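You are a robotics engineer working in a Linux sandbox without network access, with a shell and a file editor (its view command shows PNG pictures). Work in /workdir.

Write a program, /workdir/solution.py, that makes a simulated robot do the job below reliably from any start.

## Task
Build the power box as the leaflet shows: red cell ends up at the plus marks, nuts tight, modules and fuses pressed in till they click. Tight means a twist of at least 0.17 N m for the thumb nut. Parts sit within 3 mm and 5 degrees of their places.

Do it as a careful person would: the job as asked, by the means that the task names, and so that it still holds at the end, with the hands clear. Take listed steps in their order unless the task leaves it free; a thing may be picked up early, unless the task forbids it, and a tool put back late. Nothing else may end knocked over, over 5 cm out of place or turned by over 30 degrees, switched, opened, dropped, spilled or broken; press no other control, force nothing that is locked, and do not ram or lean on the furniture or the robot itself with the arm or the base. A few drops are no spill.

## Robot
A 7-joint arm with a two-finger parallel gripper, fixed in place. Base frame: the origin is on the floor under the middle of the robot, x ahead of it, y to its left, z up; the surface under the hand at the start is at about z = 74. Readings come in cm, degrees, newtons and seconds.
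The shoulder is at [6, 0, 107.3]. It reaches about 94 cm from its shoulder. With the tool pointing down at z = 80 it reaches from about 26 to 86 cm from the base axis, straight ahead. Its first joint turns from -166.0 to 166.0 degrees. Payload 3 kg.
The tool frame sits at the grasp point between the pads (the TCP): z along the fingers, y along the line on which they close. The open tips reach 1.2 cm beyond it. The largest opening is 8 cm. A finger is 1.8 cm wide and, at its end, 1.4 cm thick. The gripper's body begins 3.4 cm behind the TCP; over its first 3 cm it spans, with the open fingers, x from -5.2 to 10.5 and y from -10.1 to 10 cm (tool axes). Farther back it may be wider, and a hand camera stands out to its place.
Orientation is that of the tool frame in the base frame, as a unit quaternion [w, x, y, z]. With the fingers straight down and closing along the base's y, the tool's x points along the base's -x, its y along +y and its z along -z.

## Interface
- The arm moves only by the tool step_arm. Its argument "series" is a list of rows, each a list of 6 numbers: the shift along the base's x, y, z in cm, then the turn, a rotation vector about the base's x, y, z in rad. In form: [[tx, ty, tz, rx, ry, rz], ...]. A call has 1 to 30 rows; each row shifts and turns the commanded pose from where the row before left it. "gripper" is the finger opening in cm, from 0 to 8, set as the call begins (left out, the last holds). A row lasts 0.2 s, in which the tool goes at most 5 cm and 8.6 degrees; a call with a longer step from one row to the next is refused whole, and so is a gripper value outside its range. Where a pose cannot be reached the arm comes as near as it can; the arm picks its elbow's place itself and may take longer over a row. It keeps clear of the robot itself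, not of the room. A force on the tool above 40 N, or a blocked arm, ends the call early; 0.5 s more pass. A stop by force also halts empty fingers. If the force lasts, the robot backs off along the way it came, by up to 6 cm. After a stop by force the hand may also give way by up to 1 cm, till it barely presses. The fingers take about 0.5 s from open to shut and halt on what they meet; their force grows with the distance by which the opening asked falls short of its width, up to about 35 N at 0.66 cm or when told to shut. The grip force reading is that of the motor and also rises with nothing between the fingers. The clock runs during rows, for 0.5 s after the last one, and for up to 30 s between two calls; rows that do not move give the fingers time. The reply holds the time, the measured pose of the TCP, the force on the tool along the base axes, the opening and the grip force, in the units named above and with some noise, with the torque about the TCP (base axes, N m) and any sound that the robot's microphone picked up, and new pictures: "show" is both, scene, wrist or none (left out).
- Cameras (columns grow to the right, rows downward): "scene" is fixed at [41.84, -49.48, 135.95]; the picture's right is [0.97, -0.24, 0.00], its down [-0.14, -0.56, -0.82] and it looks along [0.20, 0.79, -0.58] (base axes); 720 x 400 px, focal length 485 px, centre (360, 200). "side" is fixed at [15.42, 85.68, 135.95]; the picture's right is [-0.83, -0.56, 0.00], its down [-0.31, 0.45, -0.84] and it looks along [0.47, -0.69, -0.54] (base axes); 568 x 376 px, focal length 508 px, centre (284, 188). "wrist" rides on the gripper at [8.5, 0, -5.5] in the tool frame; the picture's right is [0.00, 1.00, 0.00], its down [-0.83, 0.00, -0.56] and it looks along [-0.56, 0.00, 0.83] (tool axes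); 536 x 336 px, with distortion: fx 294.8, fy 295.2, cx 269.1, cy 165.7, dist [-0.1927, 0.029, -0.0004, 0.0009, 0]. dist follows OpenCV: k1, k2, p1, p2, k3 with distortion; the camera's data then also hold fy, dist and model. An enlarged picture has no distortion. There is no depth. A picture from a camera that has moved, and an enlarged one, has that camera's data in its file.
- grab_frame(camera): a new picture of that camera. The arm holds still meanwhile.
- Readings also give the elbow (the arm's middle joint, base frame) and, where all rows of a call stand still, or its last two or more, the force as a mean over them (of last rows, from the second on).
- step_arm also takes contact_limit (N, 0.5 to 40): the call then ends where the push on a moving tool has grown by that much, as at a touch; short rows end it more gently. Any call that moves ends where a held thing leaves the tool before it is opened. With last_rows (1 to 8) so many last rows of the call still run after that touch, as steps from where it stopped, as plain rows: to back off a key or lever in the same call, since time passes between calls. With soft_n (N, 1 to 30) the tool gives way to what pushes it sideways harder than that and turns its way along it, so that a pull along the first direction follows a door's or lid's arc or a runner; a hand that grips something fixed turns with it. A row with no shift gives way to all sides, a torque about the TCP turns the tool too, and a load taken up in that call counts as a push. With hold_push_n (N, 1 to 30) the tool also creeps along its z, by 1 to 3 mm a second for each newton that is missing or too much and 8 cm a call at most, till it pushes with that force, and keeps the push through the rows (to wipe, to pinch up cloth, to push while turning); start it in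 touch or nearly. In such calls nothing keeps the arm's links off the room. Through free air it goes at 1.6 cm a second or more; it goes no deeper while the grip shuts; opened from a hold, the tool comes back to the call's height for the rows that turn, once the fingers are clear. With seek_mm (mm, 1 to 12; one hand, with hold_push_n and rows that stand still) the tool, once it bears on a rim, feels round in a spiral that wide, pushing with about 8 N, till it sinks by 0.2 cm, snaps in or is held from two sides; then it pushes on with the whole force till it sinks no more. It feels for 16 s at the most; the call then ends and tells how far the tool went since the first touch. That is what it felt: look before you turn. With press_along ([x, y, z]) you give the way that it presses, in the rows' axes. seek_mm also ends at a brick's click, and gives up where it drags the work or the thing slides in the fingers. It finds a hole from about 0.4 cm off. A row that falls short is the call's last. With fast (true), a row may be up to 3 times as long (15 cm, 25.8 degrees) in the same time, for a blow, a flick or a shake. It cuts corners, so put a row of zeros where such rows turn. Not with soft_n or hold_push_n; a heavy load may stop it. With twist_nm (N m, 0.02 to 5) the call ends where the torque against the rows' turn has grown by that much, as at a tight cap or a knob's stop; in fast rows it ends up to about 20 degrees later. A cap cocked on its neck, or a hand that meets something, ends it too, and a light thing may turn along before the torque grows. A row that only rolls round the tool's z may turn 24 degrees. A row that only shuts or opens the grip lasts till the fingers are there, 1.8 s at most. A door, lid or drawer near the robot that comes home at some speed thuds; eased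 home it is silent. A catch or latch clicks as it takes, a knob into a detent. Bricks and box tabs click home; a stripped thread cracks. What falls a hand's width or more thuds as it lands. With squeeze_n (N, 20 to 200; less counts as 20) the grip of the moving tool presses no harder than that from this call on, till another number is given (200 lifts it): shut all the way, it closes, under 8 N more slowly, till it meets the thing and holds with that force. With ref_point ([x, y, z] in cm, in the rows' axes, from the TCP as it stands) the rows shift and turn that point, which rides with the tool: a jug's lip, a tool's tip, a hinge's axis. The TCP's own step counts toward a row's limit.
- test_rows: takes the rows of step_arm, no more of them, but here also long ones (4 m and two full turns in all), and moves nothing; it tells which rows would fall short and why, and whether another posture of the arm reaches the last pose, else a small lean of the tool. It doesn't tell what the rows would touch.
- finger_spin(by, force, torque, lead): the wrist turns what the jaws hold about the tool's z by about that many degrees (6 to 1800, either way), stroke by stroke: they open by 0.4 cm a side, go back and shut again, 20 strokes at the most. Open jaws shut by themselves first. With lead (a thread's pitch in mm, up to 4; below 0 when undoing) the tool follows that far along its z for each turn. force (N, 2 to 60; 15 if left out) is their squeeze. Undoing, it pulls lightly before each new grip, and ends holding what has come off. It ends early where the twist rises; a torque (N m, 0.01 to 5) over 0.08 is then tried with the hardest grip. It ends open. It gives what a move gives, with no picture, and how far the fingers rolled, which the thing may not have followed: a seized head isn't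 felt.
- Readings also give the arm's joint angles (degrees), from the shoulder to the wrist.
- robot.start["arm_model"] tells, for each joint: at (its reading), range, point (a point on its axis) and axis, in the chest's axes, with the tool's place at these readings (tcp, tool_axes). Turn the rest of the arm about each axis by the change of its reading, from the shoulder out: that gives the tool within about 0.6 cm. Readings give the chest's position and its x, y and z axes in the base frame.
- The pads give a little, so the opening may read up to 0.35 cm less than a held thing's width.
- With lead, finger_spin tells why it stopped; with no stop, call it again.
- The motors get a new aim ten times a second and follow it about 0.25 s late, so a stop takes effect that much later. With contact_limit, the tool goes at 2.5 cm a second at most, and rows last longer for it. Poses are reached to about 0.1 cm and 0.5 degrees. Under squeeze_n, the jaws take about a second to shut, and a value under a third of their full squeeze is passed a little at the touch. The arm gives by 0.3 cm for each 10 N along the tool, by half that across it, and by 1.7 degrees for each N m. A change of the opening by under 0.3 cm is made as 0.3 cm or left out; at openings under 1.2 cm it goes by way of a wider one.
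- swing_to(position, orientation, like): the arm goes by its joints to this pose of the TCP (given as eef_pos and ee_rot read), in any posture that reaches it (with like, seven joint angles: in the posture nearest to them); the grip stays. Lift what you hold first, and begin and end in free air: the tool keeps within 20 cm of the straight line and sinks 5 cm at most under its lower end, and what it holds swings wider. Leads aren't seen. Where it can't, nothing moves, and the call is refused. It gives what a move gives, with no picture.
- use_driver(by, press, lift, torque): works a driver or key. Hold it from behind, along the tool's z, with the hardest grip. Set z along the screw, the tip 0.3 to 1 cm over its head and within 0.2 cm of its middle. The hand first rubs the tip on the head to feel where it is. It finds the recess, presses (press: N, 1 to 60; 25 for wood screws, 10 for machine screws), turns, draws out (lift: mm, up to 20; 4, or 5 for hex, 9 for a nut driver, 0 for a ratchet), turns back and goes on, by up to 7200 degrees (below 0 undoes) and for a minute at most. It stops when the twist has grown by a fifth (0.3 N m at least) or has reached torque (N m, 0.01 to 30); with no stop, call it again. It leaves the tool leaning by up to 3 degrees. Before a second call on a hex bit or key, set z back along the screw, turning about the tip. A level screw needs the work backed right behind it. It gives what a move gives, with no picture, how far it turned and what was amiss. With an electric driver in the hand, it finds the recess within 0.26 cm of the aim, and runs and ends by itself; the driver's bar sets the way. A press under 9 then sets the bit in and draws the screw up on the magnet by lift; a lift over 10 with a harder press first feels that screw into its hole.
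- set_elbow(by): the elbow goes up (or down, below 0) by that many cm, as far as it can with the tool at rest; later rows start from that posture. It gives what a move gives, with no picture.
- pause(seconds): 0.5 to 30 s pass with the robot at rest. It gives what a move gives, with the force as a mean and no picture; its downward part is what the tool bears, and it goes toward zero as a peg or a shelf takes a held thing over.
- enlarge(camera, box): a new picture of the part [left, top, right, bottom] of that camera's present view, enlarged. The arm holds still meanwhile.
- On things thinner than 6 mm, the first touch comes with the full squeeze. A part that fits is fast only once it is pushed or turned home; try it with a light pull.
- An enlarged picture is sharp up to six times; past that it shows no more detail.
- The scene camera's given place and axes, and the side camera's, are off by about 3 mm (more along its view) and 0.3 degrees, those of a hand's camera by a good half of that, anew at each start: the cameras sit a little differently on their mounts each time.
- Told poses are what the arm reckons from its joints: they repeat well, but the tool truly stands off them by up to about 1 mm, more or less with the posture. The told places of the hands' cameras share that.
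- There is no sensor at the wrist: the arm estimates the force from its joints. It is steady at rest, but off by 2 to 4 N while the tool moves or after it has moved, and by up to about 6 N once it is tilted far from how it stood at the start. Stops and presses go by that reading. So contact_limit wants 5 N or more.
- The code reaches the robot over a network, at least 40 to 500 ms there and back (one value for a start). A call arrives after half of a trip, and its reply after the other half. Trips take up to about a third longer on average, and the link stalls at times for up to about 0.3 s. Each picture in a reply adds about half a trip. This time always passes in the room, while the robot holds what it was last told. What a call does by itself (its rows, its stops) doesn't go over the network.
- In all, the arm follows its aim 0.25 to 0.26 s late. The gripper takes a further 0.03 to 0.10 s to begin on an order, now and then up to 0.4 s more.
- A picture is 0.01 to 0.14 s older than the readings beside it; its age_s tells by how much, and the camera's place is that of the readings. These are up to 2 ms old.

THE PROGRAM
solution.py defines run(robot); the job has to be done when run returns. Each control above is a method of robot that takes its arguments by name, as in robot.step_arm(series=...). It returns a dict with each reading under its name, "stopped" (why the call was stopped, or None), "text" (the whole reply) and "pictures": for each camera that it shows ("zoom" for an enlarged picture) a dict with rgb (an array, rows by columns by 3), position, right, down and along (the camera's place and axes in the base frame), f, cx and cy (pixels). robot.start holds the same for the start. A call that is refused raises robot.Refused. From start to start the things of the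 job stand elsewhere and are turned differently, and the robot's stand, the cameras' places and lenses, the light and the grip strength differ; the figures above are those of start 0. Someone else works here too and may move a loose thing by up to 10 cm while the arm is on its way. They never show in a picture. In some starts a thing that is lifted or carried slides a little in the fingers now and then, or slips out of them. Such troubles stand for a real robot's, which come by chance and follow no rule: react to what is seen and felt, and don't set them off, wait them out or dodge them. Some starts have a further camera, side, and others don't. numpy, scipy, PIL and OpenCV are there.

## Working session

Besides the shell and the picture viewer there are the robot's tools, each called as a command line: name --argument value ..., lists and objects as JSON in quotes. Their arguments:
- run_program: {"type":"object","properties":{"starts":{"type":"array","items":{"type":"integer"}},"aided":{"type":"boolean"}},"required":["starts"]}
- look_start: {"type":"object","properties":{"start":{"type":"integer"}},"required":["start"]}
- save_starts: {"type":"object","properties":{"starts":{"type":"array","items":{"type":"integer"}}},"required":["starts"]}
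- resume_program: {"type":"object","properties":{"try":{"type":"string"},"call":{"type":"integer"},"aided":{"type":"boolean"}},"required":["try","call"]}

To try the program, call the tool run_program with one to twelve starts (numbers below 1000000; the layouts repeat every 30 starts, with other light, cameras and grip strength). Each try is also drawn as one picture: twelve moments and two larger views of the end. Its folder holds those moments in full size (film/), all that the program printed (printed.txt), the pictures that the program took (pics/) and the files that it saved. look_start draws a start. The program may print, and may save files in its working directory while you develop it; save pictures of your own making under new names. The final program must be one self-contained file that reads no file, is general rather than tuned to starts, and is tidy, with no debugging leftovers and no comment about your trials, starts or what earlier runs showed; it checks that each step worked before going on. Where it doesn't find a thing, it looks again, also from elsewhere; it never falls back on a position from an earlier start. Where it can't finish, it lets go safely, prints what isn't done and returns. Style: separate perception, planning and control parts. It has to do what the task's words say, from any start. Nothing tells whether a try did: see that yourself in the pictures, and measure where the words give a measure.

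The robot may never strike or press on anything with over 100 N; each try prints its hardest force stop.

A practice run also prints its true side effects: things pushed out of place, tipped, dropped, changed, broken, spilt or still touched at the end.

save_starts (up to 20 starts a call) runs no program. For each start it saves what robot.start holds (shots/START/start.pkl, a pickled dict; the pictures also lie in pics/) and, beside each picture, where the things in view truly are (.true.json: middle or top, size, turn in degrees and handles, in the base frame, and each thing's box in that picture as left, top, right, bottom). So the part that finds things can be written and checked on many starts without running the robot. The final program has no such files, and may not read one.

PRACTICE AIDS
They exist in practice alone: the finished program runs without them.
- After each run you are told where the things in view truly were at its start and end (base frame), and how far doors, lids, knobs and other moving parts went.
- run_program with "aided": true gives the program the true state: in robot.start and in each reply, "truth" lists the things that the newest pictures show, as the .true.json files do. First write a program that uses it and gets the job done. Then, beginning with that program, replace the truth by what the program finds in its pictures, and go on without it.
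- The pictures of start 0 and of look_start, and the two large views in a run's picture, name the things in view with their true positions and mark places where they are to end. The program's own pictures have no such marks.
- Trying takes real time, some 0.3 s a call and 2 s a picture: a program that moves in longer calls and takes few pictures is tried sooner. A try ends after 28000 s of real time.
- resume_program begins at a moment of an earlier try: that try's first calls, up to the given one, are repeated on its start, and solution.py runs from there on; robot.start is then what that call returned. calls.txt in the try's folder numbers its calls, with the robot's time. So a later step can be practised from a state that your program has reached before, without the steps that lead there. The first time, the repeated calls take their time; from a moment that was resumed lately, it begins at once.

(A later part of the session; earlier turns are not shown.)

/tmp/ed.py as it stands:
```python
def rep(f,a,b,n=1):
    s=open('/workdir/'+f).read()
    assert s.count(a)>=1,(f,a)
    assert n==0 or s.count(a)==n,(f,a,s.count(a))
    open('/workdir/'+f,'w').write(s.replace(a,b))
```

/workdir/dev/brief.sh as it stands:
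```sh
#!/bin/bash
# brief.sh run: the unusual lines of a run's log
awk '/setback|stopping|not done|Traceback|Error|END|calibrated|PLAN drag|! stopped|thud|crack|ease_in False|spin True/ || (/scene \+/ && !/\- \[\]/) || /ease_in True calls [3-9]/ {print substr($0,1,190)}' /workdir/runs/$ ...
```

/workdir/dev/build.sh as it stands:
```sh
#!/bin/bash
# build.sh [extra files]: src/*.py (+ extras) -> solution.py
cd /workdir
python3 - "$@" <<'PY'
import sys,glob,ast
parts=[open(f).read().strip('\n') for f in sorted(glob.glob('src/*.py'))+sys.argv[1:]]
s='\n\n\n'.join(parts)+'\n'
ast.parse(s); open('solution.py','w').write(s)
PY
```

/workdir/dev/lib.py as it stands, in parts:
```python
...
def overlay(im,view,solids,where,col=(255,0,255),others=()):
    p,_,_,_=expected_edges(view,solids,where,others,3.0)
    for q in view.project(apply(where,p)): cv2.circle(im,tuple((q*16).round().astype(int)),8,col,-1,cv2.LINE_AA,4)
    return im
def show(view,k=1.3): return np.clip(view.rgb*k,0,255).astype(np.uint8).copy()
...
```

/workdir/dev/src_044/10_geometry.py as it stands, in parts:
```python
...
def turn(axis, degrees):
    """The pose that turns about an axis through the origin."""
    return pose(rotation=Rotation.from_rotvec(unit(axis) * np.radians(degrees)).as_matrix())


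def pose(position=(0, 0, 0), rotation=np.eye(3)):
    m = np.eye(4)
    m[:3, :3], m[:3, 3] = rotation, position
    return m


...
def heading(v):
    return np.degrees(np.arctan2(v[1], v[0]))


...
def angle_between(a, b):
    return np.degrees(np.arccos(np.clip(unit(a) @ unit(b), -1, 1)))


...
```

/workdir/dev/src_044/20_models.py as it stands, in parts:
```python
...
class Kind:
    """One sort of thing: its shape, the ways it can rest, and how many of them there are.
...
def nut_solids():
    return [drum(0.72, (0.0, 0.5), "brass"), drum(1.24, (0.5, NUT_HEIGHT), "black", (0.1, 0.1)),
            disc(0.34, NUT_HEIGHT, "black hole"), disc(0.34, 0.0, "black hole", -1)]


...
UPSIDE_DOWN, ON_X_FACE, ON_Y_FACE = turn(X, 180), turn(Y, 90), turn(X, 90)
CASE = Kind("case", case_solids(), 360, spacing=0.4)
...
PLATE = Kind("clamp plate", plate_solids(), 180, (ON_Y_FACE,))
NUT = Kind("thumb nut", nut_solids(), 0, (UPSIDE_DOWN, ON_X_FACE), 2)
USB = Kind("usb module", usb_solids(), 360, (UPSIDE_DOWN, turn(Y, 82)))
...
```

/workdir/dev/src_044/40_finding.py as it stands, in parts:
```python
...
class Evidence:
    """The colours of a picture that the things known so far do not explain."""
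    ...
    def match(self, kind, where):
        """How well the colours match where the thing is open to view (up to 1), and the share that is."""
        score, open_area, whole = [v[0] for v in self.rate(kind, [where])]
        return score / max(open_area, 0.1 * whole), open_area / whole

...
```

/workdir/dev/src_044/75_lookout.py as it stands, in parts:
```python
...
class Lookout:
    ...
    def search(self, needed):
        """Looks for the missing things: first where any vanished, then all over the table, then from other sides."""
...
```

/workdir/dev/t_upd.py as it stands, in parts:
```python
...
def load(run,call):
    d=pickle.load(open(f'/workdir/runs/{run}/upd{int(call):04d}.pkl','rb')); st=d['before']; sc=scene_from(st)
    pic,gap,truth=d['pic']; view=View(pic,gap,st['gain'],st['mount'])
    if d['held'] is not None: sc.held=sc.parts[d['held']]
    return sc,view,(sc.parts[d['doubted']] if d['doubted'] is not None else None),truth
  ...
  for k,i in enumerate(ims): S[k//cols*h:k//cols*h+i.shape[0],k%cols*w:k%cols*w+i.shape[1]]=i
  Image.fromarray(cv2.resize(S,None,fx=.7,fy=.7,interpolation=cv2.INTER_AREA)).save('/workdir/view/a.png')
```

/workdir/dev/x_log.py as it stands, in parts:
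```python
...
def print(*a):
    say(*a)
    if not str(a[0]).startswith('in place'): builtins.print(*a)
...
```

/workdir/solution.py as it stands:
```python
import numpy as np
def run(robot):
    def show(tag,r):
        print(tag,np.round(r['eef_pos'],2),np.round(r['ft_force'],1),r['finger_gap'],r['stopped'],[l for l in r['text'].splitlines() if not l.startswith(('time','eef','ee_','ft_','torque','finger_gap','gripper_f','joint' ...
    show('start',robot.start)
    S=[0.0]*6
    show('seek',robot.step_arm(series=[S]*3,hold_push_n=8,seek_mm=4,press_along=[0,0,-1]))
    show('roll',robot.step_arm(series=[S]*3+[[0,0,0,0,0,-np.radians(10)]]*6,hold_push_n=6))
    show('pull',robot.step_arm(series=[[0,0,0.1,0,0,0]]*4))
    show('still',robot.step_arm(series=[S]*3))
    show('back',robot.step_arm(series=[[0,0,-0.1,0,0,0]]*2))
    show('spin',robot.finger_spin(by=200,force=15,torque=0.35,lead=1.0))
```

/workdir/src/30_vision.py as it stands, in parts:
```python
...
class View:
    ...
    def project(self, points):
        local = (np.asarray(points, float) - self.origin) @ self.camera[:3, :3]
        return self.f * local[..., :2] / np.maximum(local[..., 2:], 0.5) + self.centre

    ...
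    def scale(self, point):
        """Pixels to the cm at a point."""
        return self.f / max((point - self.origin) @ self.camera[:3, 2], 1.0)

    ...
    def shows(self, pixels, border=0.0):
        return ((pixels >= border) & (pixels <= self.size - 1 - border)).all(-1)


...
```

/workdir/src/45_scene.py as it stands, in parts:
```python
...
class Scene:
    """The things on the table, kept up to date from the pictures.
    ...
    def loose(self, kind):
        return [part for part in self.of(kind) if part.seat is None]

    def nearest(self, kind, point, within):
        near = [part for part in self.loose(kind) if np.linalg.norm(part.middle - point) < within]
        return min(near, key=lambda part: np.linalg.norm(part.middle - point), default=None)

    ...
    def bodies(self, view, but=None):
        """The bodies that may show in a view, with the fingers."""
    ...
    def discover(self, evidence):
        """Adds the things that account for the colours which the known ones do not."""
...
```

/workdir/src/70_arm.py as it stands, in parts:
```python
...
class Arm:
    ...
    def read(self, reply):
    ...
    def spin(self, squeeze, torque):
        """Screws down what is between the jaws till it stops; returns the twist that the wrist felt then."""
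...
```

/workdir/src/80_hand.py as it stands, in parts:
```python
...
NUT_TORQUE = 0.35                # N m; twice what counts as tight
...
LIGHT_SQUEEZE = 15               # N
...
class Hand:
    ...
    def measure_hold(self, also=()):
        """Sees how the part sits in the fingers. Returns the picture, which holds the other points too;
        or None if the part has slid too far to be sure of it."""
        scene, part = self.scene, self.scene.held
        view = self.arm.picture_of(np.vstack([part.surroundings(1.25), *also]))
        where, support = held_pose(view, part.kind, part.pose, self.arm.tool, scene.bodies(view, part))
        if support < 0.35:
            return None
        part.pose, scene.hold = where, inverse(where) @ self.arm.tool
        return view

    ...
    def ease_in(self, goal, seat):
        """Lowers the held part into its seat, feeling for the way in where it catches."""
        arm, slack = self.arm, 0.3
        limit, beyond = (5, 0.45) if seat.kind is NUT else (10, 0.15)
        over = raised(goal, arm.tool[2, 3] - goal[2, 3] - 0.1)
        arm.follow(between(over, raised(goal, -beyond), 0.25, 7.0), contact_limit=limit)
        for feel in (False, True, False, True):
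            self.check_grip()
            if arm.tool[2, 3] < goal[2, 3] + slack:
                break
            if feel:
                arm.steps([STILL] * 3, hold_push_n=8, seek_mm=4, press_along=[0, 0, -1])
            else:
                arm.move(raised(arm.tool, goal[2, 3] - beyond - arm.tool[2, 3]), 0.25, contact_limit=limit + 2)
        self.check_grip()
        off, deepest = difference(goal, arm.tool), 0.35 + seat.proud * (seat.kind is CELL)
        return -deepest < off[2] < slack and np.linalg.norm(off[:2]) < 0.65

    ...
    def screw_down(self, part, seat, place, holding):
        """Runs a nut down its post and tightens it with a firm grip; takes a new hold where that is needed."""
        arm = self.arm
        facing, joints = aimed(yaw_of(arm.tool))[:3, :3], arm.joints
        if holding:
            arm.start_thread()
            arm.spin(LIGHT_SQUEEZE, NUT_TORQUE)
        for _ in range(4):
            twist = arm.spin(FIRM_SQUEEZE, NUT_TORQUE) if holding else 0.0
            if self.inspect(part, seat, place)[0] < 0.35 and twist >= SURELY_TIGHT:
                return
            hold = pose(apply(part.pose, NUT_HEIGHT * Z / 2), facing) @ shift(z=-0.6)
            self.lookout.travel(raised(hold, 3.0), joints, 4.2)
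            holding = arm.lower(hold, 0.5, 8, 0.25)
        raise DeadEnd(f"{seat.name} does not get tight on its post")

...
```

```bash
cd /workdir && cp -r src dev/src_053 && python3 - <<'EOF'
exec(open('dev/ed.py').read())
rep('src/20_models.py','NUT = Kind("thumb nut", nut_solids(), 0, (UPSIDE_DOWN, ON_X_FACE), 2)','NUT = Kind("thumb nut", nut_solids(), 0, (UPSIDE_DOWN, ON_X_FACE, turn(Y, 47)), 2)')
EOF
cat > dev/t_lean.py <<'EOF'
exec(open('/workdir/dev/t_upd.py').read().split("if __name__")[0])
# re-identify nuts from scratch in every saved update picture of the given runs
from multiprocessing import Pool
def one(a):
    run,call=a
    sc,view,doubted,truth=load(run,call)
    T=[t for t in truth if t['name']=='thumb nut' and t['centre'][2]<77]
    T=[t for t in T if view.shows(view.project(np.array(t['centre'])),15) and view.scale(np.array(t['centre']))>6]
    if not T or not sc.of(CASE): return []
    for p in sc.loose(NUT):
        if p is not sc.held: sc.parts.remove(p)
    sc.discover(Evidence(view,sc.table)); out=[]
    for t in T:
        p=sc.nearest(NUT,np.array(t['centre']),1.5)
        out.append((run,call,round(view.scale(np.array(t['centre']))),t['tilt'],None if p is None else round(angle_between(p.pose[:3,2],Z)),None if p is None else np.round(t['centre']-p.middle,2).tolist()))
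    return out
jobs=[(f.split('/')[-2],int(f[-8:-4])) for pat in sys.argv[1:] for f in sorted(glob.glob(f'/workdir/runs/{pat}/upd*.pkl'))]
with Pool(8) as P: R=[r for rs in P.map(one,jobs,4) for r in rs]
import collections
print(collections.Counter((min((0,47,90,180),key=lambda v:abs(v-r[3])),r[4],'fine' if r[2]>25 else 'coarse') for r in R))
for r in R:
    if r[4] is not None and abs(r[3]-r[4])>10 or r[4] is None and r[3]>10: print(r)
EOF
nproc; time python3 dev/t_lean.py 053_start1339
```

```text
2
Counter({(0, 0, 'coarse'): 26, (47, 47, 'coarse'): 22, (47, 47, 'fine'): 22, (47, 0, 'coarse'): 21, (90, 90, 'fine'): 10, (0, 0, 'fine'): 7, (90, 90, 'coarse'): 7, (180, 180, 'fine'): 4, (0, None, 'coarse'): 3, (47, 0, 'fine'): 3, (180, 180, 'coarse'): 3, (47, None, 'fine'): 2, (90, 47, 'coarse'): 1, (47, None, 'coarse'): 1})
('053_start1339', 225, 8, 90, 47, [0.01, -0.04, -0.08])
('053_start1339', 273, 66, 47, None, None)
('053_start1339', 276, 10, 47, 0, [-0.07, -0.16, 0.18])
('053_start1339', 299, 12, 47, 0, [-0.01, -0.12, 0.18])
('053_start1339', 315, 10, 47, 0, [-0.04, -0.15, 0.18])
('053_start1339', 317, 13, 47, 0, [-0.04, -0.14, 0.18])
('053_start1339', 324, 10, 47, 0, [-0.07, -0.17, 0.18])
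('053_start1339', 329, 10, 47, 0, [-0.07, -0.15, 0.18])
('053_start1339', 354, 10, 47, None, None)
('053_start1339', 365, 10, 47, 0, [-0.29, -0.0, 0.18])
('053_start1339', 368, 51, 47, 0, [-0.19, 0.04, 0.18])
('053_start1339', 391, 13, 47, 0, [-0.02, 0.32, 0.18])
('053_start1339', 438, 10, 47, 0, [-0.14, 0.29, 0.18])
('053_start1339', 443, 10, 47, 0, [-0.16, 0.29, 0.18])
('053_start1339', 445, 13, 47, 0, [-0.12, 0.28, 0.18])
('053_start1339', 446, 51, 47, 0, [-0.11, 0.29, 0.18])
('053_start1339', 468, 10, 47, 0, [-0.09, 0.24, 0.18])
('053_start1339', 473, 10, 47, 0, [-0.04, 0.24, 0.18])
('053_start1339', 475, 13, 47, 0, [-0.02, 0.23, 0.18])
('053_start1339', 498, 10, 47, 0, [-0.14, 0.2, 0.18])
('053_start1339', 502, 10, 47, 0, [-0.13, 0.18, 0.18])
('053_start1339', 504, 13, 47, 0, [-0.14, 0.21, 0.18])
('053_start1339', 505, 51, 47, 0, [-0.11, 0.22, 0.18])
('053_start1339', 511, 10, 47, 0, [-0.12, 0.2, 0.18])
('053_start1339', 513, 12, 47, 0, [-0.09, 0.2, 0.18])
('053_start1339', 544, 10, 47, 0, [-0.26, 0.22, 0.18])
('053_start1339', 546, 12, 47, 0, [-0.19, 0.18, 0.18])
('053_start1339', 547, 50, 47, None, None)
real	0m21.572s
user	0m40.989s
sys	0m0.696s
```

```bash
cd /workdir && cat > dev/t_lean2.py <<'EOF'
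exec(open('/workdir/dev/t_upd.py').read().split("if __name__")[0])
_s=settled
def settled(view,kind,where,others,reach=0.4):
    r=_s(view,kind,where,others,reach); print('    settled',kind.name,round(angle_between(where[:3,2],Z)),round(heading(where[:3,2])),'->',round(heading(r[0][:3,2])),round(r[1],2)); return r
_e=Scene.explanations
def ex(self,ev,*a):
    g=_e(self,ev,*a); print('  guesses',[(k.name[:5],round(float(s),2),round(angle_between(w[:3,2],Z)),round(heading(w[:3,2])),[round(float(v),2) for v in ev.match(k,w)]) for s,k,w,u in g[:10]]); return g
Scene.explanations=ex
ims=[]
for a in sys.argv[1:]:
    run,call=a.split(':'); sc,view,doubted,truth=load(run,call); print(a)
    for p in sc.loose(NUT): sc.parts.remove(p)
    sc.discover(Evidence(view,sc.table)); im=show(view,1.6)
    for p in sc.loose(NUT): overlay(im,view,p.kind.solids,p.pose,others=sc.bodies(view,p))
    cv2.putText(im,a,(3,14),0,0.5,(255,255,0),1); ims.append(im)
h=max(i.shape[0] for i in ims); w=max(i.shape[1] for i in ims); cols=3; S=np.zeros((-(-len(ims)//cols)*h,cols*w,3),np.uint8)
for k,i in enumerate(ims): S[k//cols*h:k//cols*h+i.shape[0],k%cols*w:k%cols*w+i.shape[1]]=i
Image.fromarray(cv2.resize(S,None,fx=.7,fy=.7,interpolation=cv2.INTER_AREA)).save('/workdir/view/a.png')
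EOF
R=053_start1339; python3 dev/t_lean2.py $R:368 $R:446 $R:505 $R:273 $R:547 $R:392 | cut -c1-420
```

```text
053_start1339:368
  guesses [('thumb', 4.7, 0, 0, [0.9, 1.0]), ('thumb', 4.62, 47, -71, [0.79, 1.0]), ('thumb', 4.62, 47, -135, [0.79, 1.0]), ('thumb', 4.55, 47, 176, [0.78, 1.0]), ('thumb', 4.46, 47, -22, [0.77, 1.0]), ('thumb', 3.03, 90, -131, [0.66, 1.0]), ('thumb', 3.02, 90, -124, [0.65, 1.0]), ('thumb', 2.58, 90, 37, [0.57, 1.0]), ('thumb', 2.52, 180, -90, [0.48, 1.0]), ('thumb', 2.43, 90, -45, [0.58, 1.0])]
    settled thumb nut 0 0 -> 167 0.67
    settled thumb nut 47 -71 -> -71 0.67
    settled thumb nut 47 -135 -> -146 0.6
    settled thumb nut 47 176 -> -180 0.58
    settled thumb nut 47 -22 -> -20 0.51
053_start1339:446
  guesses [('thumb', 4.94, 0, 0, [0.94, 1.0]), ('thumb', 4.88, 47, -135, [0.83, 1.0]), ('thumb', 4.88, 47, -105, [0.83, 1.0]), ('thumb', 4.7, 47, 143, [0.81, 1.0]), ('thumb', 4.58, 47, -41, [0.8, 1.0]), ('thumb', 3.07, 90, -143, [0.66, 1.0]), ('thumb', 3.07, 90, -135, [0.66, 1.0]), ('thumb', 3.03, 90, -158, [0.65, 1.0]), ('thumb', 2.68, 180, -90, [0.51, 1.0]), ('thumb', 2.57, 90, 26, [0.56, 1.0])]
    settled thumb nut 0 0 -> -33 0.82
    settled thumb nut 47 -135 -> -140 0.76
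    settled thumb nut 47 -105 -> -87 0.94
    settled thumb nut 47 143 -> 135 0.77
    settled thumb nut 47 -41 -> -57 0.71
053_start1339:505
  guesses [('thumb', 4.86, 0, 0, [0.93, 1.0]), ('thumb', 4.84, 47, -150, [0.83, 1.0]), ('thumb', 4.77, 47, -116, [0.81, 1.0]), ('thumb', 4.74, 47, 131, [0.81, 1.0]), ('thumb', 4.55, 47, -64, [0.79, 1.0]), ('thumb', 3.01, 90, -146, [0.65, 1.0]), ('thumb', 3.01, 90, -169, [0.65, 1.0]), ('thumb', 2.99, 90, 176, [0.65, 1.0]), ('thumb', 2.66, 180, -90, [0.51, 1.0]), ('thumb', 2.48, 90, 7, [0.53, 1.0])]
    settled thumb nut 0 0 -> 78 0.78
    settled thumb nut 47 -150 -> -151 0.66
    settled thumb nut 47 -116 -> -120 0.61
    settled thumb nut 47 131 -> 126 0.82
    settled thumb nut 47 -64 -> -74 0.9
053_start1339:273
  guesses [('fuse ', 10.45, 0, 0, [0.84, 0.21]), ('fuse ', 9.3, 0, 0, [0.75, 0.21]), ('fuse ', 7.58, 0, 0, [0.87, 0.14]), ('lamp ', 6.43, 82, 26, [0.75, 0.55]), ('lamp ', 6.15, 82, -60, [0.61, 0.7]), ('lamp ', 6.05, 82, 112, [0.69, 0.56]), ('lamp ', 6.0, 82, -113, [0.76, 0.65]), ('thumb', 4.24, 47, -83, [0.75, 0.99]), ('thumb', 4.21, 90, -128, [0.73, 0.98]), ('thumb', 4.16, 90, 94, [0.71, 1.0])]
    settled thumb nut 47 -83 -> -85 0.11
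    settled thumb nut 90 -128 -> -132 0.17
    settled thumb nut 90 94 -> 90 0.3
    settled thumb nut 90 -94 -> -96 0.13
    settled thumb nut 47 -124 -> -121 0.12
    settled thumb nut 0 0 -> 27 0.1
    settled thumb nut 180 -90 -> -29 0.16
  guesses [('fuse ', 11.17, 0, 0, [0.79, 0.24]), ('fuse ', 10.64, 0, 0, [0.83, 0.21]), ('fuse ', 8.18, 0, 0, [0.9, 0.15]), ('fuse ', 8.12, 0, 0, [0.65, 0.22]), ('lamp ', 6.51, 82, 26, [0.79, 0.53]), ('lamp ', 6.09, 82, -124, [0.85, 0.55]), ('lamp ', 5.92, 82, -83, [0.7, 0.63]), ('lamp ', 5.83, 82, 165, [0.77, 0.55]), ('usb m', 4.34, 82, -30, [0.71, 0.46]), ('thumb', 4.29, 90, 105, [0.73, 1.0])]
    settled thumb nut 90 105 -> 105 0.27
    settled thumb nut 47 -79 -> -82 0.1
    settled thumb nut 90 -120 -> -119 0.17
    settled thumb nut 180 -90 -> -32 0.17
    settled thumb nut 90 -109 -> -106 0.12
    settled thumb nut 47 -139 -> -148 0.17
    settled thumb nut 0 0 -> 57 0.12
  guesses [('fuse ', 10.92, 0, 0, [0.73, 0.24]), ('fuse ', 10.57, 0, 0, [0.78, 0.22]), ('fuse ', 7.97, 0, 0, [0.57, 0.26]), ('lamp ', 6.67, 82, 19, [0.5, 0.86]), ('lamp ', 6.54, 82, 124, [0.66, 0.65]), ('lamp ', 6.03, 82, -98, [0.75, 0.64]), ('lamp ', 5.72, 82, 172, [0.6, 0.67]), ('usb m', 4.21, 82, -41, [0.77, 0.39]), ('thumb', 4.19, 90, 109, [0.72, 1.0]), ('thumb', 4.18, 90, -120, [0.71, 1.0])]
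    settled lamp module 82 19 -> 24 0.09
    settled thumb nut 90 109 -> 107 0.27
    settled thumb nut 90 -120 -> -115 0.2
    settled thumb nut 47 -71 -> -68 0.26
    settled thumb nut 180 -90 -> -29 0.17
    settled thumb nut 47 -60 -> -65 0.16
    settled thumb nut 47 -146 -> -147 0.25
053_start1339:547
  guesses [('thumb', 4.88, 0, 0, [0.84, 1.0]), ('thumb', 4.99, 47, -90, [0.88, 1.0]), ('thumb', 4.8, 47, -120, [0.82, 1.0]), ('thumb', 4.65, 47, 11, [0.8, 1.0]), ('thumb', 4.6, 47, 7, [0.79, 1.0]), ('thumb', 4.05, 90, -49, [0.74, 1.0]), ('thumb', 3.91, 90, -94, [0.73, 1.0]), ('thumb', 3.59, 90, -15, [0.7, 1.0]), ('thumb', 3.18, 180, -90, [0.54, 1.0]), ('thumb', 2.95, 90, 83, [0.55, 1.0])]
    settled thumb nut 0 0 -> -85 0.43
    settled thumb nut 47 -90 -> -90 0.54
    settled thumb nut 47 -120 -> -120 0.64
    settled thumb nut 47 11 -> 12 0.52
    settled thumb nut 47 7 -> 9 0.54
    settled thumb nut 90 -49 -> -50 0.29
    settled thumb nut 90 -94 -> -92 0.29
053_start1339:392
  guesses [('thumb', 4.75, 0, 0, [0.81, 1.0]), ('thumb', 5.0, 47, -150, [0.85, 1.0]), ('thumb', 4.75, 47, 139, [0.88, 1.0]), ('thumb', 4.61, 47, -120, [0.82, 1.0]), ('thumb', 4.29, 47, 56, [0.75, 1.0]), ('thumb', 3.87, 90, 172, [0.71, 1.0]), ('thumb', 3.8, 90, 112, [0.71, 1.0]), ('thumb', 3.0, 90, -101, [0.64, 1.0]), ('thumb', 2.83, 180, -90, [0.48, 1.0]), ('thumb', 2.76, 90, 7, [0.52, 1.0])]
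    settled thumb nut 0 0 -> 62 0.57
    settled thumb nut 47 -150 -> -128 0.86
    settled thumb nut 47 139 -> 145 0.48
    settled thumb nut 47 -120 -> -118 0.99
    settled thumb nut 47 56 -> 61 0.4
    settled thumb nut 90 172 -> 165 0.19
    settled thumb nut 90 112 -> 106 0.34
```

View /workdir/view/a.png

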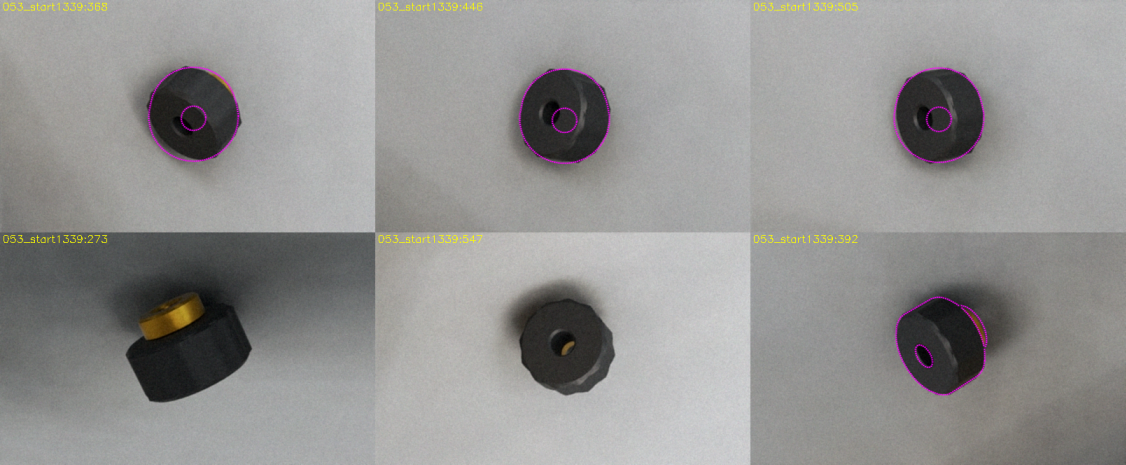

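```bash
cd /workdir && time python3 dev/t_lean.py '053_start1[012]*' 053_start1308 053_start1351 053_start1389 '049_*' | cut -c1-400
```

```text
Counter({(0, 0, 'coarse'): 301, (0, 0, 'fine'): 94, (0, None, 'coarse'): 11, (0, None, 'fine'): 3})
real	1m39.469s
user	3m13.930s
sys	0m1.698s
```

```bash
cd /workdir && python3 - <<'EOF'
import glob,re,collections
import numpy as np
S=collections.defaultdict(list)
for f in sorted(glob.glob('runs/0[45]*_start*/log.txt')):
    kind=None; last=None
    for l in open(f):
        m=re.search(r'PLAN (\w+ \w+|cell) ',l)
        if m: kind=m[1]
        if 'hold: nominal' in l: S[kind].append([0,f.split('/')[1],l.split()[0]])
        m=re.search(r'(tight|slid) \[.*sup ([\d.]+)(.*)',l)
        if m: S[kind][-1][0]=float(m[2]); S[kind][-1].append(m[3][-22:])
for k,v in S.items():
    v=[x for x in v if '1339' not in x[1] or k!='thumb nut']
    print(k,len(v),[(x[0],x[1],x[2]) for x in sorted(v)[:5]])
EOF
```

```text
cell 331 [(0.66, '043_start493', '[82'), (0.67, '053_start1351', '[115'), (0.68, '043_start212', '[96'), (0.68, '053_start1351', '[50'), (0.7, '042_start104', '[111')]
copper link 111 [(0.5, '043_start431', '[152'), (0.69, '043_start338', '[152'), (0.69, '043_start338', '[219'), (0.72, '049_start874', '[156'), (0.73, '049_start843', '[161')]
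clamp plate 52 [(0.94, '042_start66', '[152'), (0.94, '044_start338', '[196'), (0.95, '043_start400', '[200'), (0.95, '043_start462', '[155'), (0.95, '044_start753', '[177')]
thumb nut 105 [(0.77, '042_start123', '[194'), (0.77, '043_start244', '[194'), (0.78, '049_start721', '[229'), (0.79, '042_start104', '[192'), (0.79, '042_start151', '[359')]
lamp module 50 [(0.91, '053_start1050', '[229'), (0.91, '053_start1085', '[251'), (0.92, '043_start212', '[212'), (0.92, '049_start937', '[229'), (0.93, '044_start709', '[239')]
usb module 57 [(0.39, '049_start1001', '[229'), (0.55, '049_start1033', '[273'), (0.56, '043_start493', '[273'), (0.57, '049_start523', '[268'), (0.58, '044_start523', '[270')]
orange fuse 140 [(0.49, '043_start369', '[272'), (0.49, '044_start709', '[354'), (0.5, '049_start969', '[286'), (0.54, '044_start721', '[362'), (0.54, '049_start721', '[375')]
yellow fuse 123 [(0.0, '044_start523', '[451'), (0.17, '044_start523', '[476'), (0.17, '044_start678', '[327'), (0.17, '044_start678', '[352'), (0.44, '049_start1033', '[402')]
green fuse 126 [(0.48, '043_start212', '[378'), (0.48, '043_start307', '[376'), (0.49, '042_start123', '[450'), (0.49, '043_start244', '[401'), (0.49, '043_start431', '[443')]
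```

```bash
cd /workdir && grep -n "turn(Y, 47)" src/20_models.py && python3 - <<'EOF'
exec(open('dev/ed.py').read())
rep('src/80_hand.py','''        if support < 0.35:
            return None
        part.pose, scene.hold''','''        if support < (0.6 if part.kind is NUT else 0.35):
            return None
        part.pose, scene.hold''')
rep('src/80_hand.py','''        """Lowers the held part into its seat, feeling for the way in where it catches."""
        arm, slack = self.arm, 0.3
        limit, beyond = (5, 0.45) if seat.kind is NUT else (10, 0.15)
''','''        """Lowers the held part into its seat, feeling for the way in where it catches.

        A nut that stands on top of its post is only a little higher than one that has slipped over it.
        """
        arm = self.arm
        limit, beyond, slack = (5, 0.45, 0.1) if seat.kind is NUT else (10, 0.15, 0.3)
''')
rep('src/80_hand.py','''            arm.spin(LIGHT_SQUEEZE, NUT_TORQUE)
        for _ in range(4):
''','''            arm.spin(LIGHT_SQUEEZE, NUT_TORQUE)
            holding = arm.gap > self.width - 0.45
        for _ in range(4):
''')
EOF
diff -r dev/src_053 src; grep -h "spin 0\." runs/05[3]*/log.txt | wc -l; awk 'length>120' src/*.py; dev/build.sh dev/x_log.py
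```

```text
171:NUT = Kind("thumb nut", nut_solids(), 0, (UPSIDE_DOWN, ON_X_FACE, turn(Y, 47)), 2)
diff -r dev/src_053/20_models.py src/20_models.py
171c171
< NUT = Kind("thumb nut", nut_solids(), 0, (UPSIDE_DOWN, ON_X_FACE), 2)
---
> NUT = Kind("thumb nut", nut_solids(), 0, (UPSIDE_DOWN, ON_X_FACE, turn(Y, 47)), 2)
diff -r dev/src_053/80_hand.py src/80_hand.py
79c79
<         if support < 0.35:
---
>         if support < (0.6 if part.kind is NUT else 0.35):
157,159c157,162
<         """Lowers the held part into its seat, feeling for the way in where it catches."""
<         arm, slack = self.arm, 0.3
<         limit, beyond = (5, 0.45) if seat.kind is NUT else (10, 0.15)
---
>         """Lowers the held part into its seat, feeling for the way in where it catches.
> 
>         A nut that stands on top of its post is only a little higher than one that has slipped over it.
>         """
>         arm = self.arm
>         limit, beyond, slack = (5, 0.45, 0.1) if seat.kind is NUT else (10, 0.15, 0.3)
236a240
>             holding = arm.gap > self.width - 0.45
52
```

```bash
cd /workdir && ls runs/053_start1339/state*.pkl | sed 's/.*state//;s/.pkl//' | tr '\n' ' '; echo "RESUME='/workdir/runs/053_start1339/state0195.pkl'" > dev/x_res.py; dev/build.sh dev/x_log.py dev/x_res.py; tail -3 solution.py
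```

```text
0011 0038 0054 0071 0087 0105 0121 0137 0154 0169 0179 0194 0217 0244 0255 0266 0274 0278 0282 0286 0290 0295 0312 0322 0327 0352 0363 0389 0413 0436 0441 0466 0471 0496 0500 0509 0533 0542 0568 0580 0583 0600 0618 0638 0656 0679 0707 0738 0764 0775 0793 0810 0836 0847 0865 0882 

RESUME='/workdir/runs/053_start1339/state0195.pkl'
```

```bash
cd /workdir && echo "RESUME='/workdir/runs/053_start1339/state0194.pkl'" > dev/x_res.py; dev/build.sh dev/x_log.py dev/x_res.py
```

```text
(no output)
```

resume_program --try "053_start1339" --call 194 --aided true

```text
start 1339: the program ran to its end; ended at 1289 s after 306 calls; force stops 1, the hardest at 40 N; side effects: none; picture: runs/055_start1339/film.png
truly, at the start (base frame, cm): power box case middle [67.0, 25.4, 79.8], turned -90.0 degrees; battery cell middle [71.4, 43.5, 77.5], turned 22.0 degrees; battery cell middle [78.9, 43.5, 75.6], turned 24.0 degrees; battery cell middle [51.5, 51.3, 75.6], turned 135.0 degrees; battery cell middle [65.8, 46.1, 77.5], turned -4.0 degrees; copper link middle [45.5, 31.7, 74.6], turned -7.0 degrees; copper link middle [81.3, 20.6, 74.6], turned -6.0 degrees; clamp plate middle [53.1, 22.1, 74.5], turned -84.0 degrees; thumb nut middle [50.7, 38.0, 74.8], turned -63.0 degrees; thumb nut middle [53.4, 32.0, 74.8], turned 77.0 degrees; yellow fuse middle [70.2, 3.4, 74.4], turned -118.0 degrees; green fuse middle [66.7, -3.6, 76.1], turned -80.0 degrees; orange fuse middle [66.3, 8.6, 74.4], turned -38.0 degrees; usb module middle [77.9, 2.5, 76.0], turned 16.0 degrees; lamp module middle [81.2, 10.1, 76.0], turned -43.0 degrees
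truly, at the end (base frame, cm): power box case middle [67.1, 25.4, 79.8], turned -90.0 degrees; battery cell middle [64.7, 34.0, 79.0], turned 23.0 degrees; battery cell middle [69.3, 33.9, 79.0], turned 162.0 degrees; battery cell middle [64.7, 28.4, 79.0], turned -45.0 degrees; battery cell middle [69.4, 28.4, 79.0], turned -18.0 degrees; copper link middle [67.1, 28.3, 83.1], turned -90.0 degrees; copper link middle [67.0, 34.0, 83.1], turned 90.0 degrees; clamp plate middle [67.1, 31.1, 84.3], turned -90.0 degrees; thumb nut middle [67.0, 28.4, 85.6], turned -148.0 degrees; thumb nut middle [67.0, 34.0, 85.6], turned 42.0 degrees; yellow fuse middle [63.6, 22.6, 78.2], turned -90.0 degrees; green fuse middle [63.6, 19.1, 78.2], turned -90.0 degrees; orange fuse middle [63.6, 15.6, 78.2], turned 90.0 degrees; usb module middle [70.1, 21.7, 77.6], turned -89.0 degrees; lamp module middle [70.1, 16.3, 77.5], turned -44.0 degrees; fuse holder middle [66.0, 0.3, 75.1], turned -80.0 degrees
the power box is built
```

```bash
cd /workdir && head -45 runs/055_start1339/log.txt | cut -c1-200; dev/brief.sh 055_start1339
```

```text
[198 416s] PLAN thumb nut [53.5, 31.9, 74.9] HOME yaw 15>15 pitch -0>0 w 2.45 open 4.45 level 14 true-est [-0.07, 0.07, -0.12] tilt 0/0 dyaw 0
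[201 424s]  hover corr [0.07, 0.0] [np.float64(1.0)] true-est [-0.0, 0.05, -0.12] tilt 0/0 dyaw 0
[204 431s]  gap 2.24 [0.8, -0.1, 0.0]
[206 434s]  hold: nominal true-est [-0.09, 0.0, 0.05] tilt 0/0 dyaw 0
[206 434s]     tight [0.01, -0.01, 0.03] [-0.0, -0.1, -0.0] sup 0.9 true-est [-0.1, 0.01, 0.02] tilt 0/0 dyaw 0
[206 434s]    case [-0.07, 0.04, 0.09] sup 0.98 true-est [-0.01, 0.06, -0.04] tilt 0/0 dyaw -0
[207 436s]  ease_in True calls 1 [-0.01, 0.01, -0.03] [0.6, -0.9, -0.5]
[208 439s]  thread [0.04, 0.05, -0.04, 0.06, -0.23, -59.48] [-2.1, -0.8, 5.5] None
[209 496s]    ! fingers rolled: 900.0
[210 553s]    ! fingers rolled: 900.0
[211 587s]    ! fingers rolled: 331.0
[211 587s]    ! stopped: the twist at the wrist rose to the torque asked for
[211 587s]  spin 0.35 ['fingers rolled: 331.0', 'stopped: the twist at the wrist rose to the torque asked for'] [67.03, 33.97, 86.34] [0.0, -0.9, -0.5]
[212 602s]    ! fingers rolled: 56.0
[212 602s]    ! stopped: the twist at the wrist rose to the torque asked for
[212 602s]  spin 0.35 ['fingers rolled: 56.0', 'stopped: the twist at the wrist rose to the torque asked for'] [67.04, 33.98, 86.35] [-0.3, 0.5, -0.6]
[214 603s]    case [-0.02, -0.02, -0.01] sup 1.0 true-est [0.01, 0.08, -0.04] tilt 0/0 dyaw -0
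[214 603s]  inspect [-0.03, 0.0] sup 0.98 true-est [0.06, 0.08, -0.09] tilt 0/0 dyaw 0
[214 603s] in place: a thumb nut
[218 606s] PLAN thumb nut [50.8, 37.9, 74.9] HOME yaw 30>15 pitch -0>0 w 2.45 open 4.45 level 14 true-est [-0.06, 0.11, -0.12] tilt 0/0 dyaw 0
[221 614s]  hover corr [0.06, 0.0] [np.float64(1.0)] true-est [-0.02, 0.14, -0.12] tilt 0/0 dyaw 0
[224 620s]  gap 2.34 [-0.9, -0.1, -0.9]
[226 624s]  hold: nominal true-est [-0.08, 0.08, 0.05] tilt 1/0 dyaw 0
[226 624s]     tight [0.0, -0.01, 0.03] [-0.0, -0.1, 0.0] sup 0.88 true-est [-0.08, 0.09, 0.02] tilt 1/0 dyaw 0
[226 624s]    case [0.07, 0.01, -0.05] sup 1.0 true-est [-0.05, 0.07, -0.04] tilt 0/0 dyaw -0
[227 627s]  ease_in True calls 1 [-0.02, 0.02, -0.05] [-0.8, 0.3, -0.7]
[228 629s]  thread [0.01, 0.02, -0.02, -0.14, -0.15, -59.2] [-1.8, -0.4, 4.2] None
[229 687s]    ! fingers rolled: 900.0
[230 745s]    ! fingers rolled: 900.0
[231 780s]    ! fingers rolled: 295.0
[231 780s]    ! stopped: it turns too hard, or the strokes slip, at about 0.30 N m
[231 780s]  spin 0.3 ['fingers rolled: 295.0', 'stopped: it turns too hard, or the strokes slip, at about 0.30 N m'] [67.03, 28.34, 86.46] [-0.3, -0.1, -1.8]
[232 793s]    ! fingers rolled: 17.0
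[232 793s]    ! stopped: the twist at the wrist rose to the torque asked for
[232 793s]  spin 0.35 ['fingers rolled: 17.0', 'stopped: the twist at the wrist rose to the torque asked for'] [67.03, 28.34, 86.45] [0.3, 1.0, -0.7]
[234 794s]    case [-0.05, -0.0, 0.03] sup 1.0 true-est [-0.0, 0.07, -0.04] tilt 0/0 dyaw -0
[234 794s]  inspect [-0.11, 0.0] sup 1.0 true-est [0.0, 0.06, -0.01] tilt 0/0 dyaw 0
[234 794s] in place: a thumb nut
[237 798s] PLAN lamp module [81.2, 10.0, 76.1] HOME yaw -15>-15 pitch -0>0 w 3.6 open 5.6 level 9 true-est [-0.01, 0.1, -0.07] tilt 0/0 dyaw 0
[240 805s]  hover corr [0.04, 0.0] [np.float64(0.99)] true-est [0.02, 0.07, -0.07] tilt 0/0 dyaw 0
[243 811s]  gap 3.49 [-0.8, -0.2, -0.8]
[245 814s]  hold: nominal true-est [-0.13, 0.03, 0.08] tilt 0/0 dyaw 0
[245 814s]     tight [-0.06, -0.03, 0.03] [-0.1, -0.0, -0.0] sup 0.94 true-est [-0.07, 0.06, 0.05] tilt 0/0 dyaw 0
[245 814s]    case [-0.01, 0.01, -0.04] sup 1.0 true-est [0.01, 0.06, -0.04] tilt 0/0 dyaw -0
[246 817s]  ease_in True calls 1 [0.02, -0.03, 0.04] [-2.3, -0.5, 4.2]
[211 587s]    ! stopped: the twist at the wrist rose to the torque asked for
[212 602s]    ! stopped: the twist at the wrist rose to the torque asked for
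[231 780s]    ! stopped: it turns too hard, or the strokes slip, at about 0.30 N m
[232 793s]    ! stopped: the twist at the wrist rose to the torque asked for
[322 940s] PLAN drag orange fuse [66.3, 8.5, 74.5] [12.0, 0.0, 0.0] pitch 0
[328 963s]    ! stopped in row 23: the force on the tool passed its limit at 40 N (the readings are from after the stop); the commanded pose is now the measured one
[332 970s]  scene + [('orange fuse', [76.0, 9.0, 75.0])] - [('orange fuse', [78.0, 9.0, 75.0])]
[367 1038s]  scene + [('orange fuse', [57.0, 6.0, 75.0])] - [('orange fuse', [54.0, 8.0, 76.0])]
[430 1156s] PLAN drag yellow fuse [70.2, 3.3, 74.5] [5.8, 1.6, 0.0] pitch 0
[500 1289s] END real 1259 cpu 17
```

```bash
cd /workdir && for f in runs/0[3-5]*_start*/log.txt; do grep -B4 "passed its limit" $f | grep -v "^--" | cut -c1-150 | sed "s|^|$(basename $(dirname $f)) |"; done | grep -E "PLAN|passed" | head -50; grep -c "PLAN drag" runs/0[3-5]*_start*/log.txt | grep -v ":0" | wc -l;  cat runs/0[3-5]*_start*/log.txt | grep -c "PLAN drag"
```

```text
038_start16 [409 1118s]    ! stopped in row 1: the force on the tool passed its limit at 40 N (the readings are from after the stop); the commanded pose is now th
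038_start17 [403 1031s]    ! stopped in row 1: the force on the tool passed its limit at 43 N (the readings are from after the stop); the commanded pose is now th
039_start130 [426 1230s]    ! stopped in row 1: the force on the tool passed its limit at 45 N (the readings are from after the stop); the commanded pose is now th
042_start66 [330 1021s]    ! stopped in row 1: the force on the tool passed its limit at 47 N (the readings are from after the stop); the commanded pose is now th
043_start104 [326 895s]    ! stopped in row 1: the force on the tool passed its limit at 40 N (the readings are from after the stop); the commanded pose is now the
043_start212 [320 939s]    ! stopped in row 1: the force on the tool passed its limit at 40 N (the readings are from after the stop); the commanded pose is now the
043_start307 [407 1086s]    ! stopped in row 1: the force on the tool passed its limit at 44 N (the readings are from after the stop); the commanded pose is now th
043_start400 [219 491s]    ! stopped in row 6: the force on the tool passed its limit at 40 N (the readings are from after the stop); the commanded pose is now the
043_start431 [363 964s]    ! stopped in row 1: the force on the tool passed its limit at 40 N (the readings are from after the stop); the commanded pose is now the
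043_start431 [409 1048s]    ! stopped in row 1: the force on the tool passed its limit at 40 N (the readings are from after the stop); the commanded pose is now th
044_start647 [417 1156s]    ! stopped in row 1: the force on the tool passed its limit at 40 N (the readings are from after the stop); the commanded pose is now th
049_start1033 [415 1132s]    ! stopped in row 1: the force on the tool passed its limit at 40 N (the readings are from after the stop); the commanded pose is now th
049_start786 [358 1006s]    ! stopped in row 1: the force on the tool passed its limit at 40 N (the readings are from after the stop); the commanded pose is now th
049_start905 [605 1508s]    ! stopped in row 1: the force on the tool passed its limit at 40 N (the readings are from after the stop); the commanded pose is now th
049_start937 [304 964s]    ! stopped in row 1: the force on the tool passed its limit at 43 N (the readings are from after the stop); the commanded pose is now the
049_start937 [384 1134s]    ! stopped in row 1: the force on the tool passed its limit at 40 N (the readings are from after the stop); the commanded pose is now th
049_start937 [412 1188s]    ! stopped in row 1: the force on the tool passed its limit at 40 N (the readings are from after the stop); the commanded pose is now th
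053_start1215 [306 902s]    ! stopped in row 1: the force on the tool passed its limit at 44 N (the readings are from after the stop); the commanded pose is now the
053_start1215 [314 909s] PLAN drag yellow fuse [68.4, -16.1, 74.5] [8.7, -2.3, 0.0] pitch 0
053_start1215 [319 927s]    ! stopped in row 9: the force on the tool passed its limit at 40 N (the readings are from after the stop); the commanded pose is now the
053_start1339 [907 2466s]    ! stopped in row 1: the force on the tool passed its limit at 40 N (the readings are from after the stop); the commanded pose is now th
055_start1339 [322 940s] PLAN drag orange fuse [66.3, 8.5, 74.5] [12.0, 0.0, 0.0] pitch 0
055_start1339 [328 963s]    ! stopped in row 23: the force on the tool passed its limit at 40 N (the readings are from after the stop); the commanded pose is now th
32
52
```

```bash
cd /workdir && awk -F'[][ ]' '$2>=318 && $2<=336' runs/055_start1339/log.txt | cut -c1-220; ls runs/055_start1339/ | grep -v pkl | grep -v jpg; sed -n '1,3p' runs/055_start1339/calls.txt; grep -E "^32[2-9] " runs/055_start1339/calls.txt
```

```text
[318 937s]  press 0.0 clicks 1
[318 937s] in place: the green fuse
[322 940s] PLAN drag orange fuse [66.3, 8.5, 74.5] [12.0, 0.0, 0.0] pitch 0
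[325 952s]  hover corr [0.05, 0.11] [np.float64(0.95)] true-est [-0.02, 0.1, -0.12] tilt 90/90 dyaw 0
[328 963s]    ! stopped in row 23: the force on the tool passed its limit at 40 N (the readings are from after the stop); the commanded pose is now the measured one
[332 970s]  scene + [('orange fuse', [76.0, 9.0, 75.0])] - [('orange fuse', [78.0, 9.0, 75.0])]
[332 970s]        orange fuse [76.0, 10.3, 74.5] 0 sup 0.0
[332 970s]        orange fuse [77.7, 7.5, 74.5] 0 sup 0.93
[332 970s]        orange fuse [77.7, 7.4, 74.5] 0 sup 0.96
[333 970s] PLAN orange fuse [76.4, 8.5, 74.5] stage [55.0, 9.0] yaw -40>50 pitch -12>-12 w 2.9 open 4.9 level 5 true-est [0.02, 0.13, -0.12] tilt 90/90 dyaw 0
[336 979s]  hover corr [0.07, 2.01] [np.float64(0.98)] true-est [0.05, 0.07, -0.12] tilt 90/90 dyaw 0
calls.txt
film
film.png
log.txt
pics
printed.txt
solution.py
1 3.0 s swing_to
2 3.2 s enlarge
3 6.2 s step_arm
322 941.2 s enlarge
323 946.3 s swing_to
324 951.8 s step_arm
325 952.0 s enlarge
326 955.2 s step_arm
327 957.7 s step_arm
328 962.9 s step_arm
329 964.2 s step_arm
```

```bash
cd /workdir && cat > solution.py <<'EOF'
import numpy as np
def run(robot):
    def show(tag,r):
        print(tag,np.round(r['eef_pos'],2),np.round(r['ft_force'],1),r['stopped'])
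    show('start',robot.start)
    show('drag',robot.step_arm(series=[[0.5,0,0,0,0,0]]*24,hold_push_n=6,press_along=[0,0,-1],contact_limit=15))
    robot.grab_frame(camera='wrist')
EOF
```

```text
(no output)
```

resume_program --try "055_start1339" --call 327

```text
start 1339: the program ran to its end; ended at 963 s after 2 calls; force stops 1, the hardest at 40 N; side effects: none; picture: runs/056_start1339/film.png
truly, at the start (base frame, cm): power box case middle [67.0, 25.4, 79.8], turned -90.0 degrees; battery cell middle [71.4, 43.5, 77.5], turned 22.0 degrees; battery cell middle [78.9, 43.5, 75.6], turned 24.0 degrees; battery cell middle [51.5, 51.3, 75.6], turned 135.0 degrees; battery cell middle [65.8, 46.1, 77.5], turned -4.0 degrees; copper link middle [45.5, 31.7, 74.6], turned -7.0 degrees; copper link middle [81.3, 20.6, 74.6], turned -6.0 degrees; clamp plate middle [53.1, 22.1, 74.5], turned -84.0 degrees; thumb nut middle [50.7, 38.0, 74.8], turned -63.0 degrees; thumb nut middle [53.4, 32.0, 74.8], turned 77.0 degrees; yellow fuse middle [70.2, 3.4, 74.4], turned -118.0 degrees; green fuse middle [66.7, -3.6, 76.1], turned -80.0 degrees; orange fuse middle [66.3, 8.6, 74.4], turned -38.0 degrees; usb module middle [77.9, 2.5, 76.0], turned 16.0 degrees; lamp module middle [81.2, 10.1, 76.0], turned -43.0 degrees
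truly, at the end (base frame, cm): power box case middle [67.1, 25.4, 79.8], turned -90.0 degrees; battery cell middle [64.7, 34.0, 79.0], turned 23.0 degrees; battery cell middle [69.3, 33.9, 79.0], turned 162.0 degrees; battery cell middle [64.7, 28.4, 79.0], turned -45.0 degrees; battery cell middle [69.4, 28.4, 79.0], turned -18.0 degrees; copper link middle [67.1, 28.3, 83.1], turned -90.0 degrees; copper link middle [67.0, 34.0, 83.1], turned 90.0 degrees; clamp plate middle [67.1, 31.1, 84.3], turned -90.0 degrees; thumb nut middle [67.0, 28.4, 85.6], turned -148.0 degrees; thumb nut middle [67.0, 34.0, 85.6], turned 42.0 degrees; yellow fuse middle [70.2, 3.4, 74.4], turned -118.0 degrees; green fuse middle [63.6, 19.1, 78.2], turned -90.0 degrees; orange fuse middle [76.4, 8.6, 74.4], turned -38.0 degrees; usb module middle [70.1, 21.7, 77.6], turned -89.0 degrees; lamp module middle [70.1, 16.3, 77.5], turned -44.0 degrees; fuse holder middle [66.0, 0.3, 75.1], turned -80.0 degrees
start [66.35  8.5  76.1 ] [ 0.1  0.8 -0.4] stopped in row 9: the force on the tool changed by as much as was asked; the commanded pose now lies on the row's line, as far along as the tool got
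drag [76.77  8.44 76.13] [-1.  -0.1 -0.5] stopped in row 23: the force on the tool passed its limit at 40 N (the readings are from after the stop); the commanded pose is now the measured one
```

```bash
cd /workdir && cat > solution.py <<'EOF'
import numpy as np
def run(robot):
    def show(tag,r):
        print(tag,np.round(r['eef_pos'],2),np.round(r['ft_force'],1),np.round(r['torque'],2),np.round(r['joint angles']),r['stopped'])
    show('start',robot.start)
    show('drag',robot.step_arm(series=[[0.5,0,0,0,0,0]]*18,hold_push_n=6,press_along=[0,0,-1]))
    for i in range(6):
        r=robot.step_arm(series=[[0.5,0,0,0,0,0]],hold_push_n=6,press_along=[0,0,-1],show='both' if i in (2,5) else None) if i in (2,5) else robot.step_arm(series=[[0.5,0,0,0,0,0]],hold_push_n=6,press_along=[0,0,-1])
        show('bit',r)
EOF
```

```text
(no output)
```

resume_program --try "055_start1339" --call 327

```text
start 1339: the program ran to its end; ended at 968 s after 7 calls; force stops 0; side effects: pb fuse2 is still touched; picture: runs/057_start1339/film.png
truly, at the start (base frame, cm): power box case middle [67.0, 25.4, 79.8], turned -90.0 degrees; battery cell middle [71.4, 43.5, 77.5], turned 22.0 degrees; battery cell middle [78.9, 43.5, 75.6], turned 24.0 degrees; battery cell middle [51.5, 51.3, 75.6], turned 135.0 degrees; battery cell middle [65.8, 46.1, 77.5], turned -4.0 degrees; copper link middle [45.5, 31.7, 74.6], turned -7.0 degrees; copper link middle [81.3, 20.6, 74.6], turned -6.0 degrees; clamp plate middle [53.1, 22.1, 74.5], turned -84.0 degrees; thumb nut middle [50.7, 38.0, 74.8], turned -63.0 degrees; thumb nut middle [53.4, 32.0, 74.8], turned 77.0 degrees; yellow fuse middle [70.2, 3.4, 74.4], turned -118.0 degrees; green fuse middle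 [66.7, -3.6, 76.1], turned -80.0 degrees; orange fuse middle [66.3, 8.6, 74.4], turned -38.0 degrees; usb module middle [77.9, 2.5, 76.0], turned 16.0 degrees; lamp module middle [81.2, 10.1, 76.0], turned -43.0 degrees
truly, at the end (base frame, cm): power box case middle [67.1, 25.4, 79.8], turned -90.0 degrees; battery cell middle [64.7, 34.0, 79.0], turned 23.0 degrees; battery cell middle [69.3, 33.9, 79.0], turned 162.0 degrees; battery cell middle [64.7, 28.4, 79.0], turned -45.0 degrees; battery cell middle [69.4, 28.4, 79.0], turned -18.0 degrees; copper link middle [67.1, 28.3, 83.1], turned -90.0 degrees; copper link middle [67.0, 34.0, 83.1], turned 90.0 degrees; clamp plate middle [67.1, 31.1, 84.3], turned -90.0 degrees; thumb nut middle [67.0, 28.4, 85.6], turned -148.0 degrees; thumb nut middle [67.0, 34.0, 85.6], turned 42.0 degrees; yellow fuse middle [70.2, 3.4, 74.4], turned -118.0 degrees; green fuse middle [63.6, 19.1, 78.2], turned -90.0 degrees; orange fuse middle [78.0, 8.6, 74.4], turned -75.0 degrees; usb module middle [70.1, 21.7, 77.6], turned -89.0 degrees; lamp module middle [70.1, 16.3, 77.5], turned -44.0 degrees; fuse holder middle [66.0, 0.3, 75.1], turned -80.0 degrees
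start [66.35  8.5  76.1 ] [ 0.1  0.8 -0.4] [-0.1  -0.22  0.03] [   7.   39.    1.  112.   -2.   29. -103.] stopped in row 9: the force on the tool changed by as much as was asked; the commanded pose now lies on the row's line, as far along as the tool got
drag [75.31  8.46 76.13] [-2.5  0.6  7.4] [-0.05 -0.03 -0.1 ] [   5.   51.    2.   88.   -2.   40. -104.] None
bit [75.82  8.51 76.11] [-2.2 -1.   6. ] [ 0.08 -0.05  0.  ] [   5.   52.    2.   87.   -2.   41. -104.] None
bit [76.27  8.5  76.13] [-2.2 -0.4  5.1] [-0.01 -0.01 -0.04] [   5.   53.    2.   85.   -2.   42. -104.] None
bit [76.77  8.49 76.11] [-3.8 -0.4  8.1] [-0.02 -0.1  -0.11] [   5.   54.    2.   84.   -2.   43. -104.] None
bit [77.28  8.46 76.1 ] [-1.7 -0.9  6.8] [-0.06 -0.07 -0.01] [   5.   55.    2.   82.   -2.   44. -104.] None
bit [77.83  8.49 76.11] [-1.3  0.6  5.6] [-0.13 -0.01 -0.09] [   5.   56.    2.   80.   -2.   44. -104.] None
bit [78.32  8.48 76.11] [-2.2  0.2  4.9] [-0.1  -0.1  -0.11] [   5.   56.    2.   78.   -2.   45. -104.] None
```

```bash
cd /workdir && ls runs/057_start1339/pics | tail -8; python3 - <<'EOF'
import glob
from PIL import Image
fs=sorted(glob.glob('/workdir/runs/057_start1339/pics/*wrist.png'))[-2:]+sorted(glob.glob('/workdir/runs/057_start1339/pics/*scene.png'))[-1:]
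ims=[Image.open(f).convert('RGB') for f in fs]
S=Image.new('RGB',(1080,740)); S.paste(ims[0],(0,0)); S.paste(ims[1],(540,0)); S.paste(ims[2],(0,340)); S.save('/workdir/view/a.png')
EOF
```

```text
383_scene.json
383_scene.png
383_wrist.json
383_wrist.png
386_scene.json
386_scene.png
386_wrist.json
386_wrist.png
```

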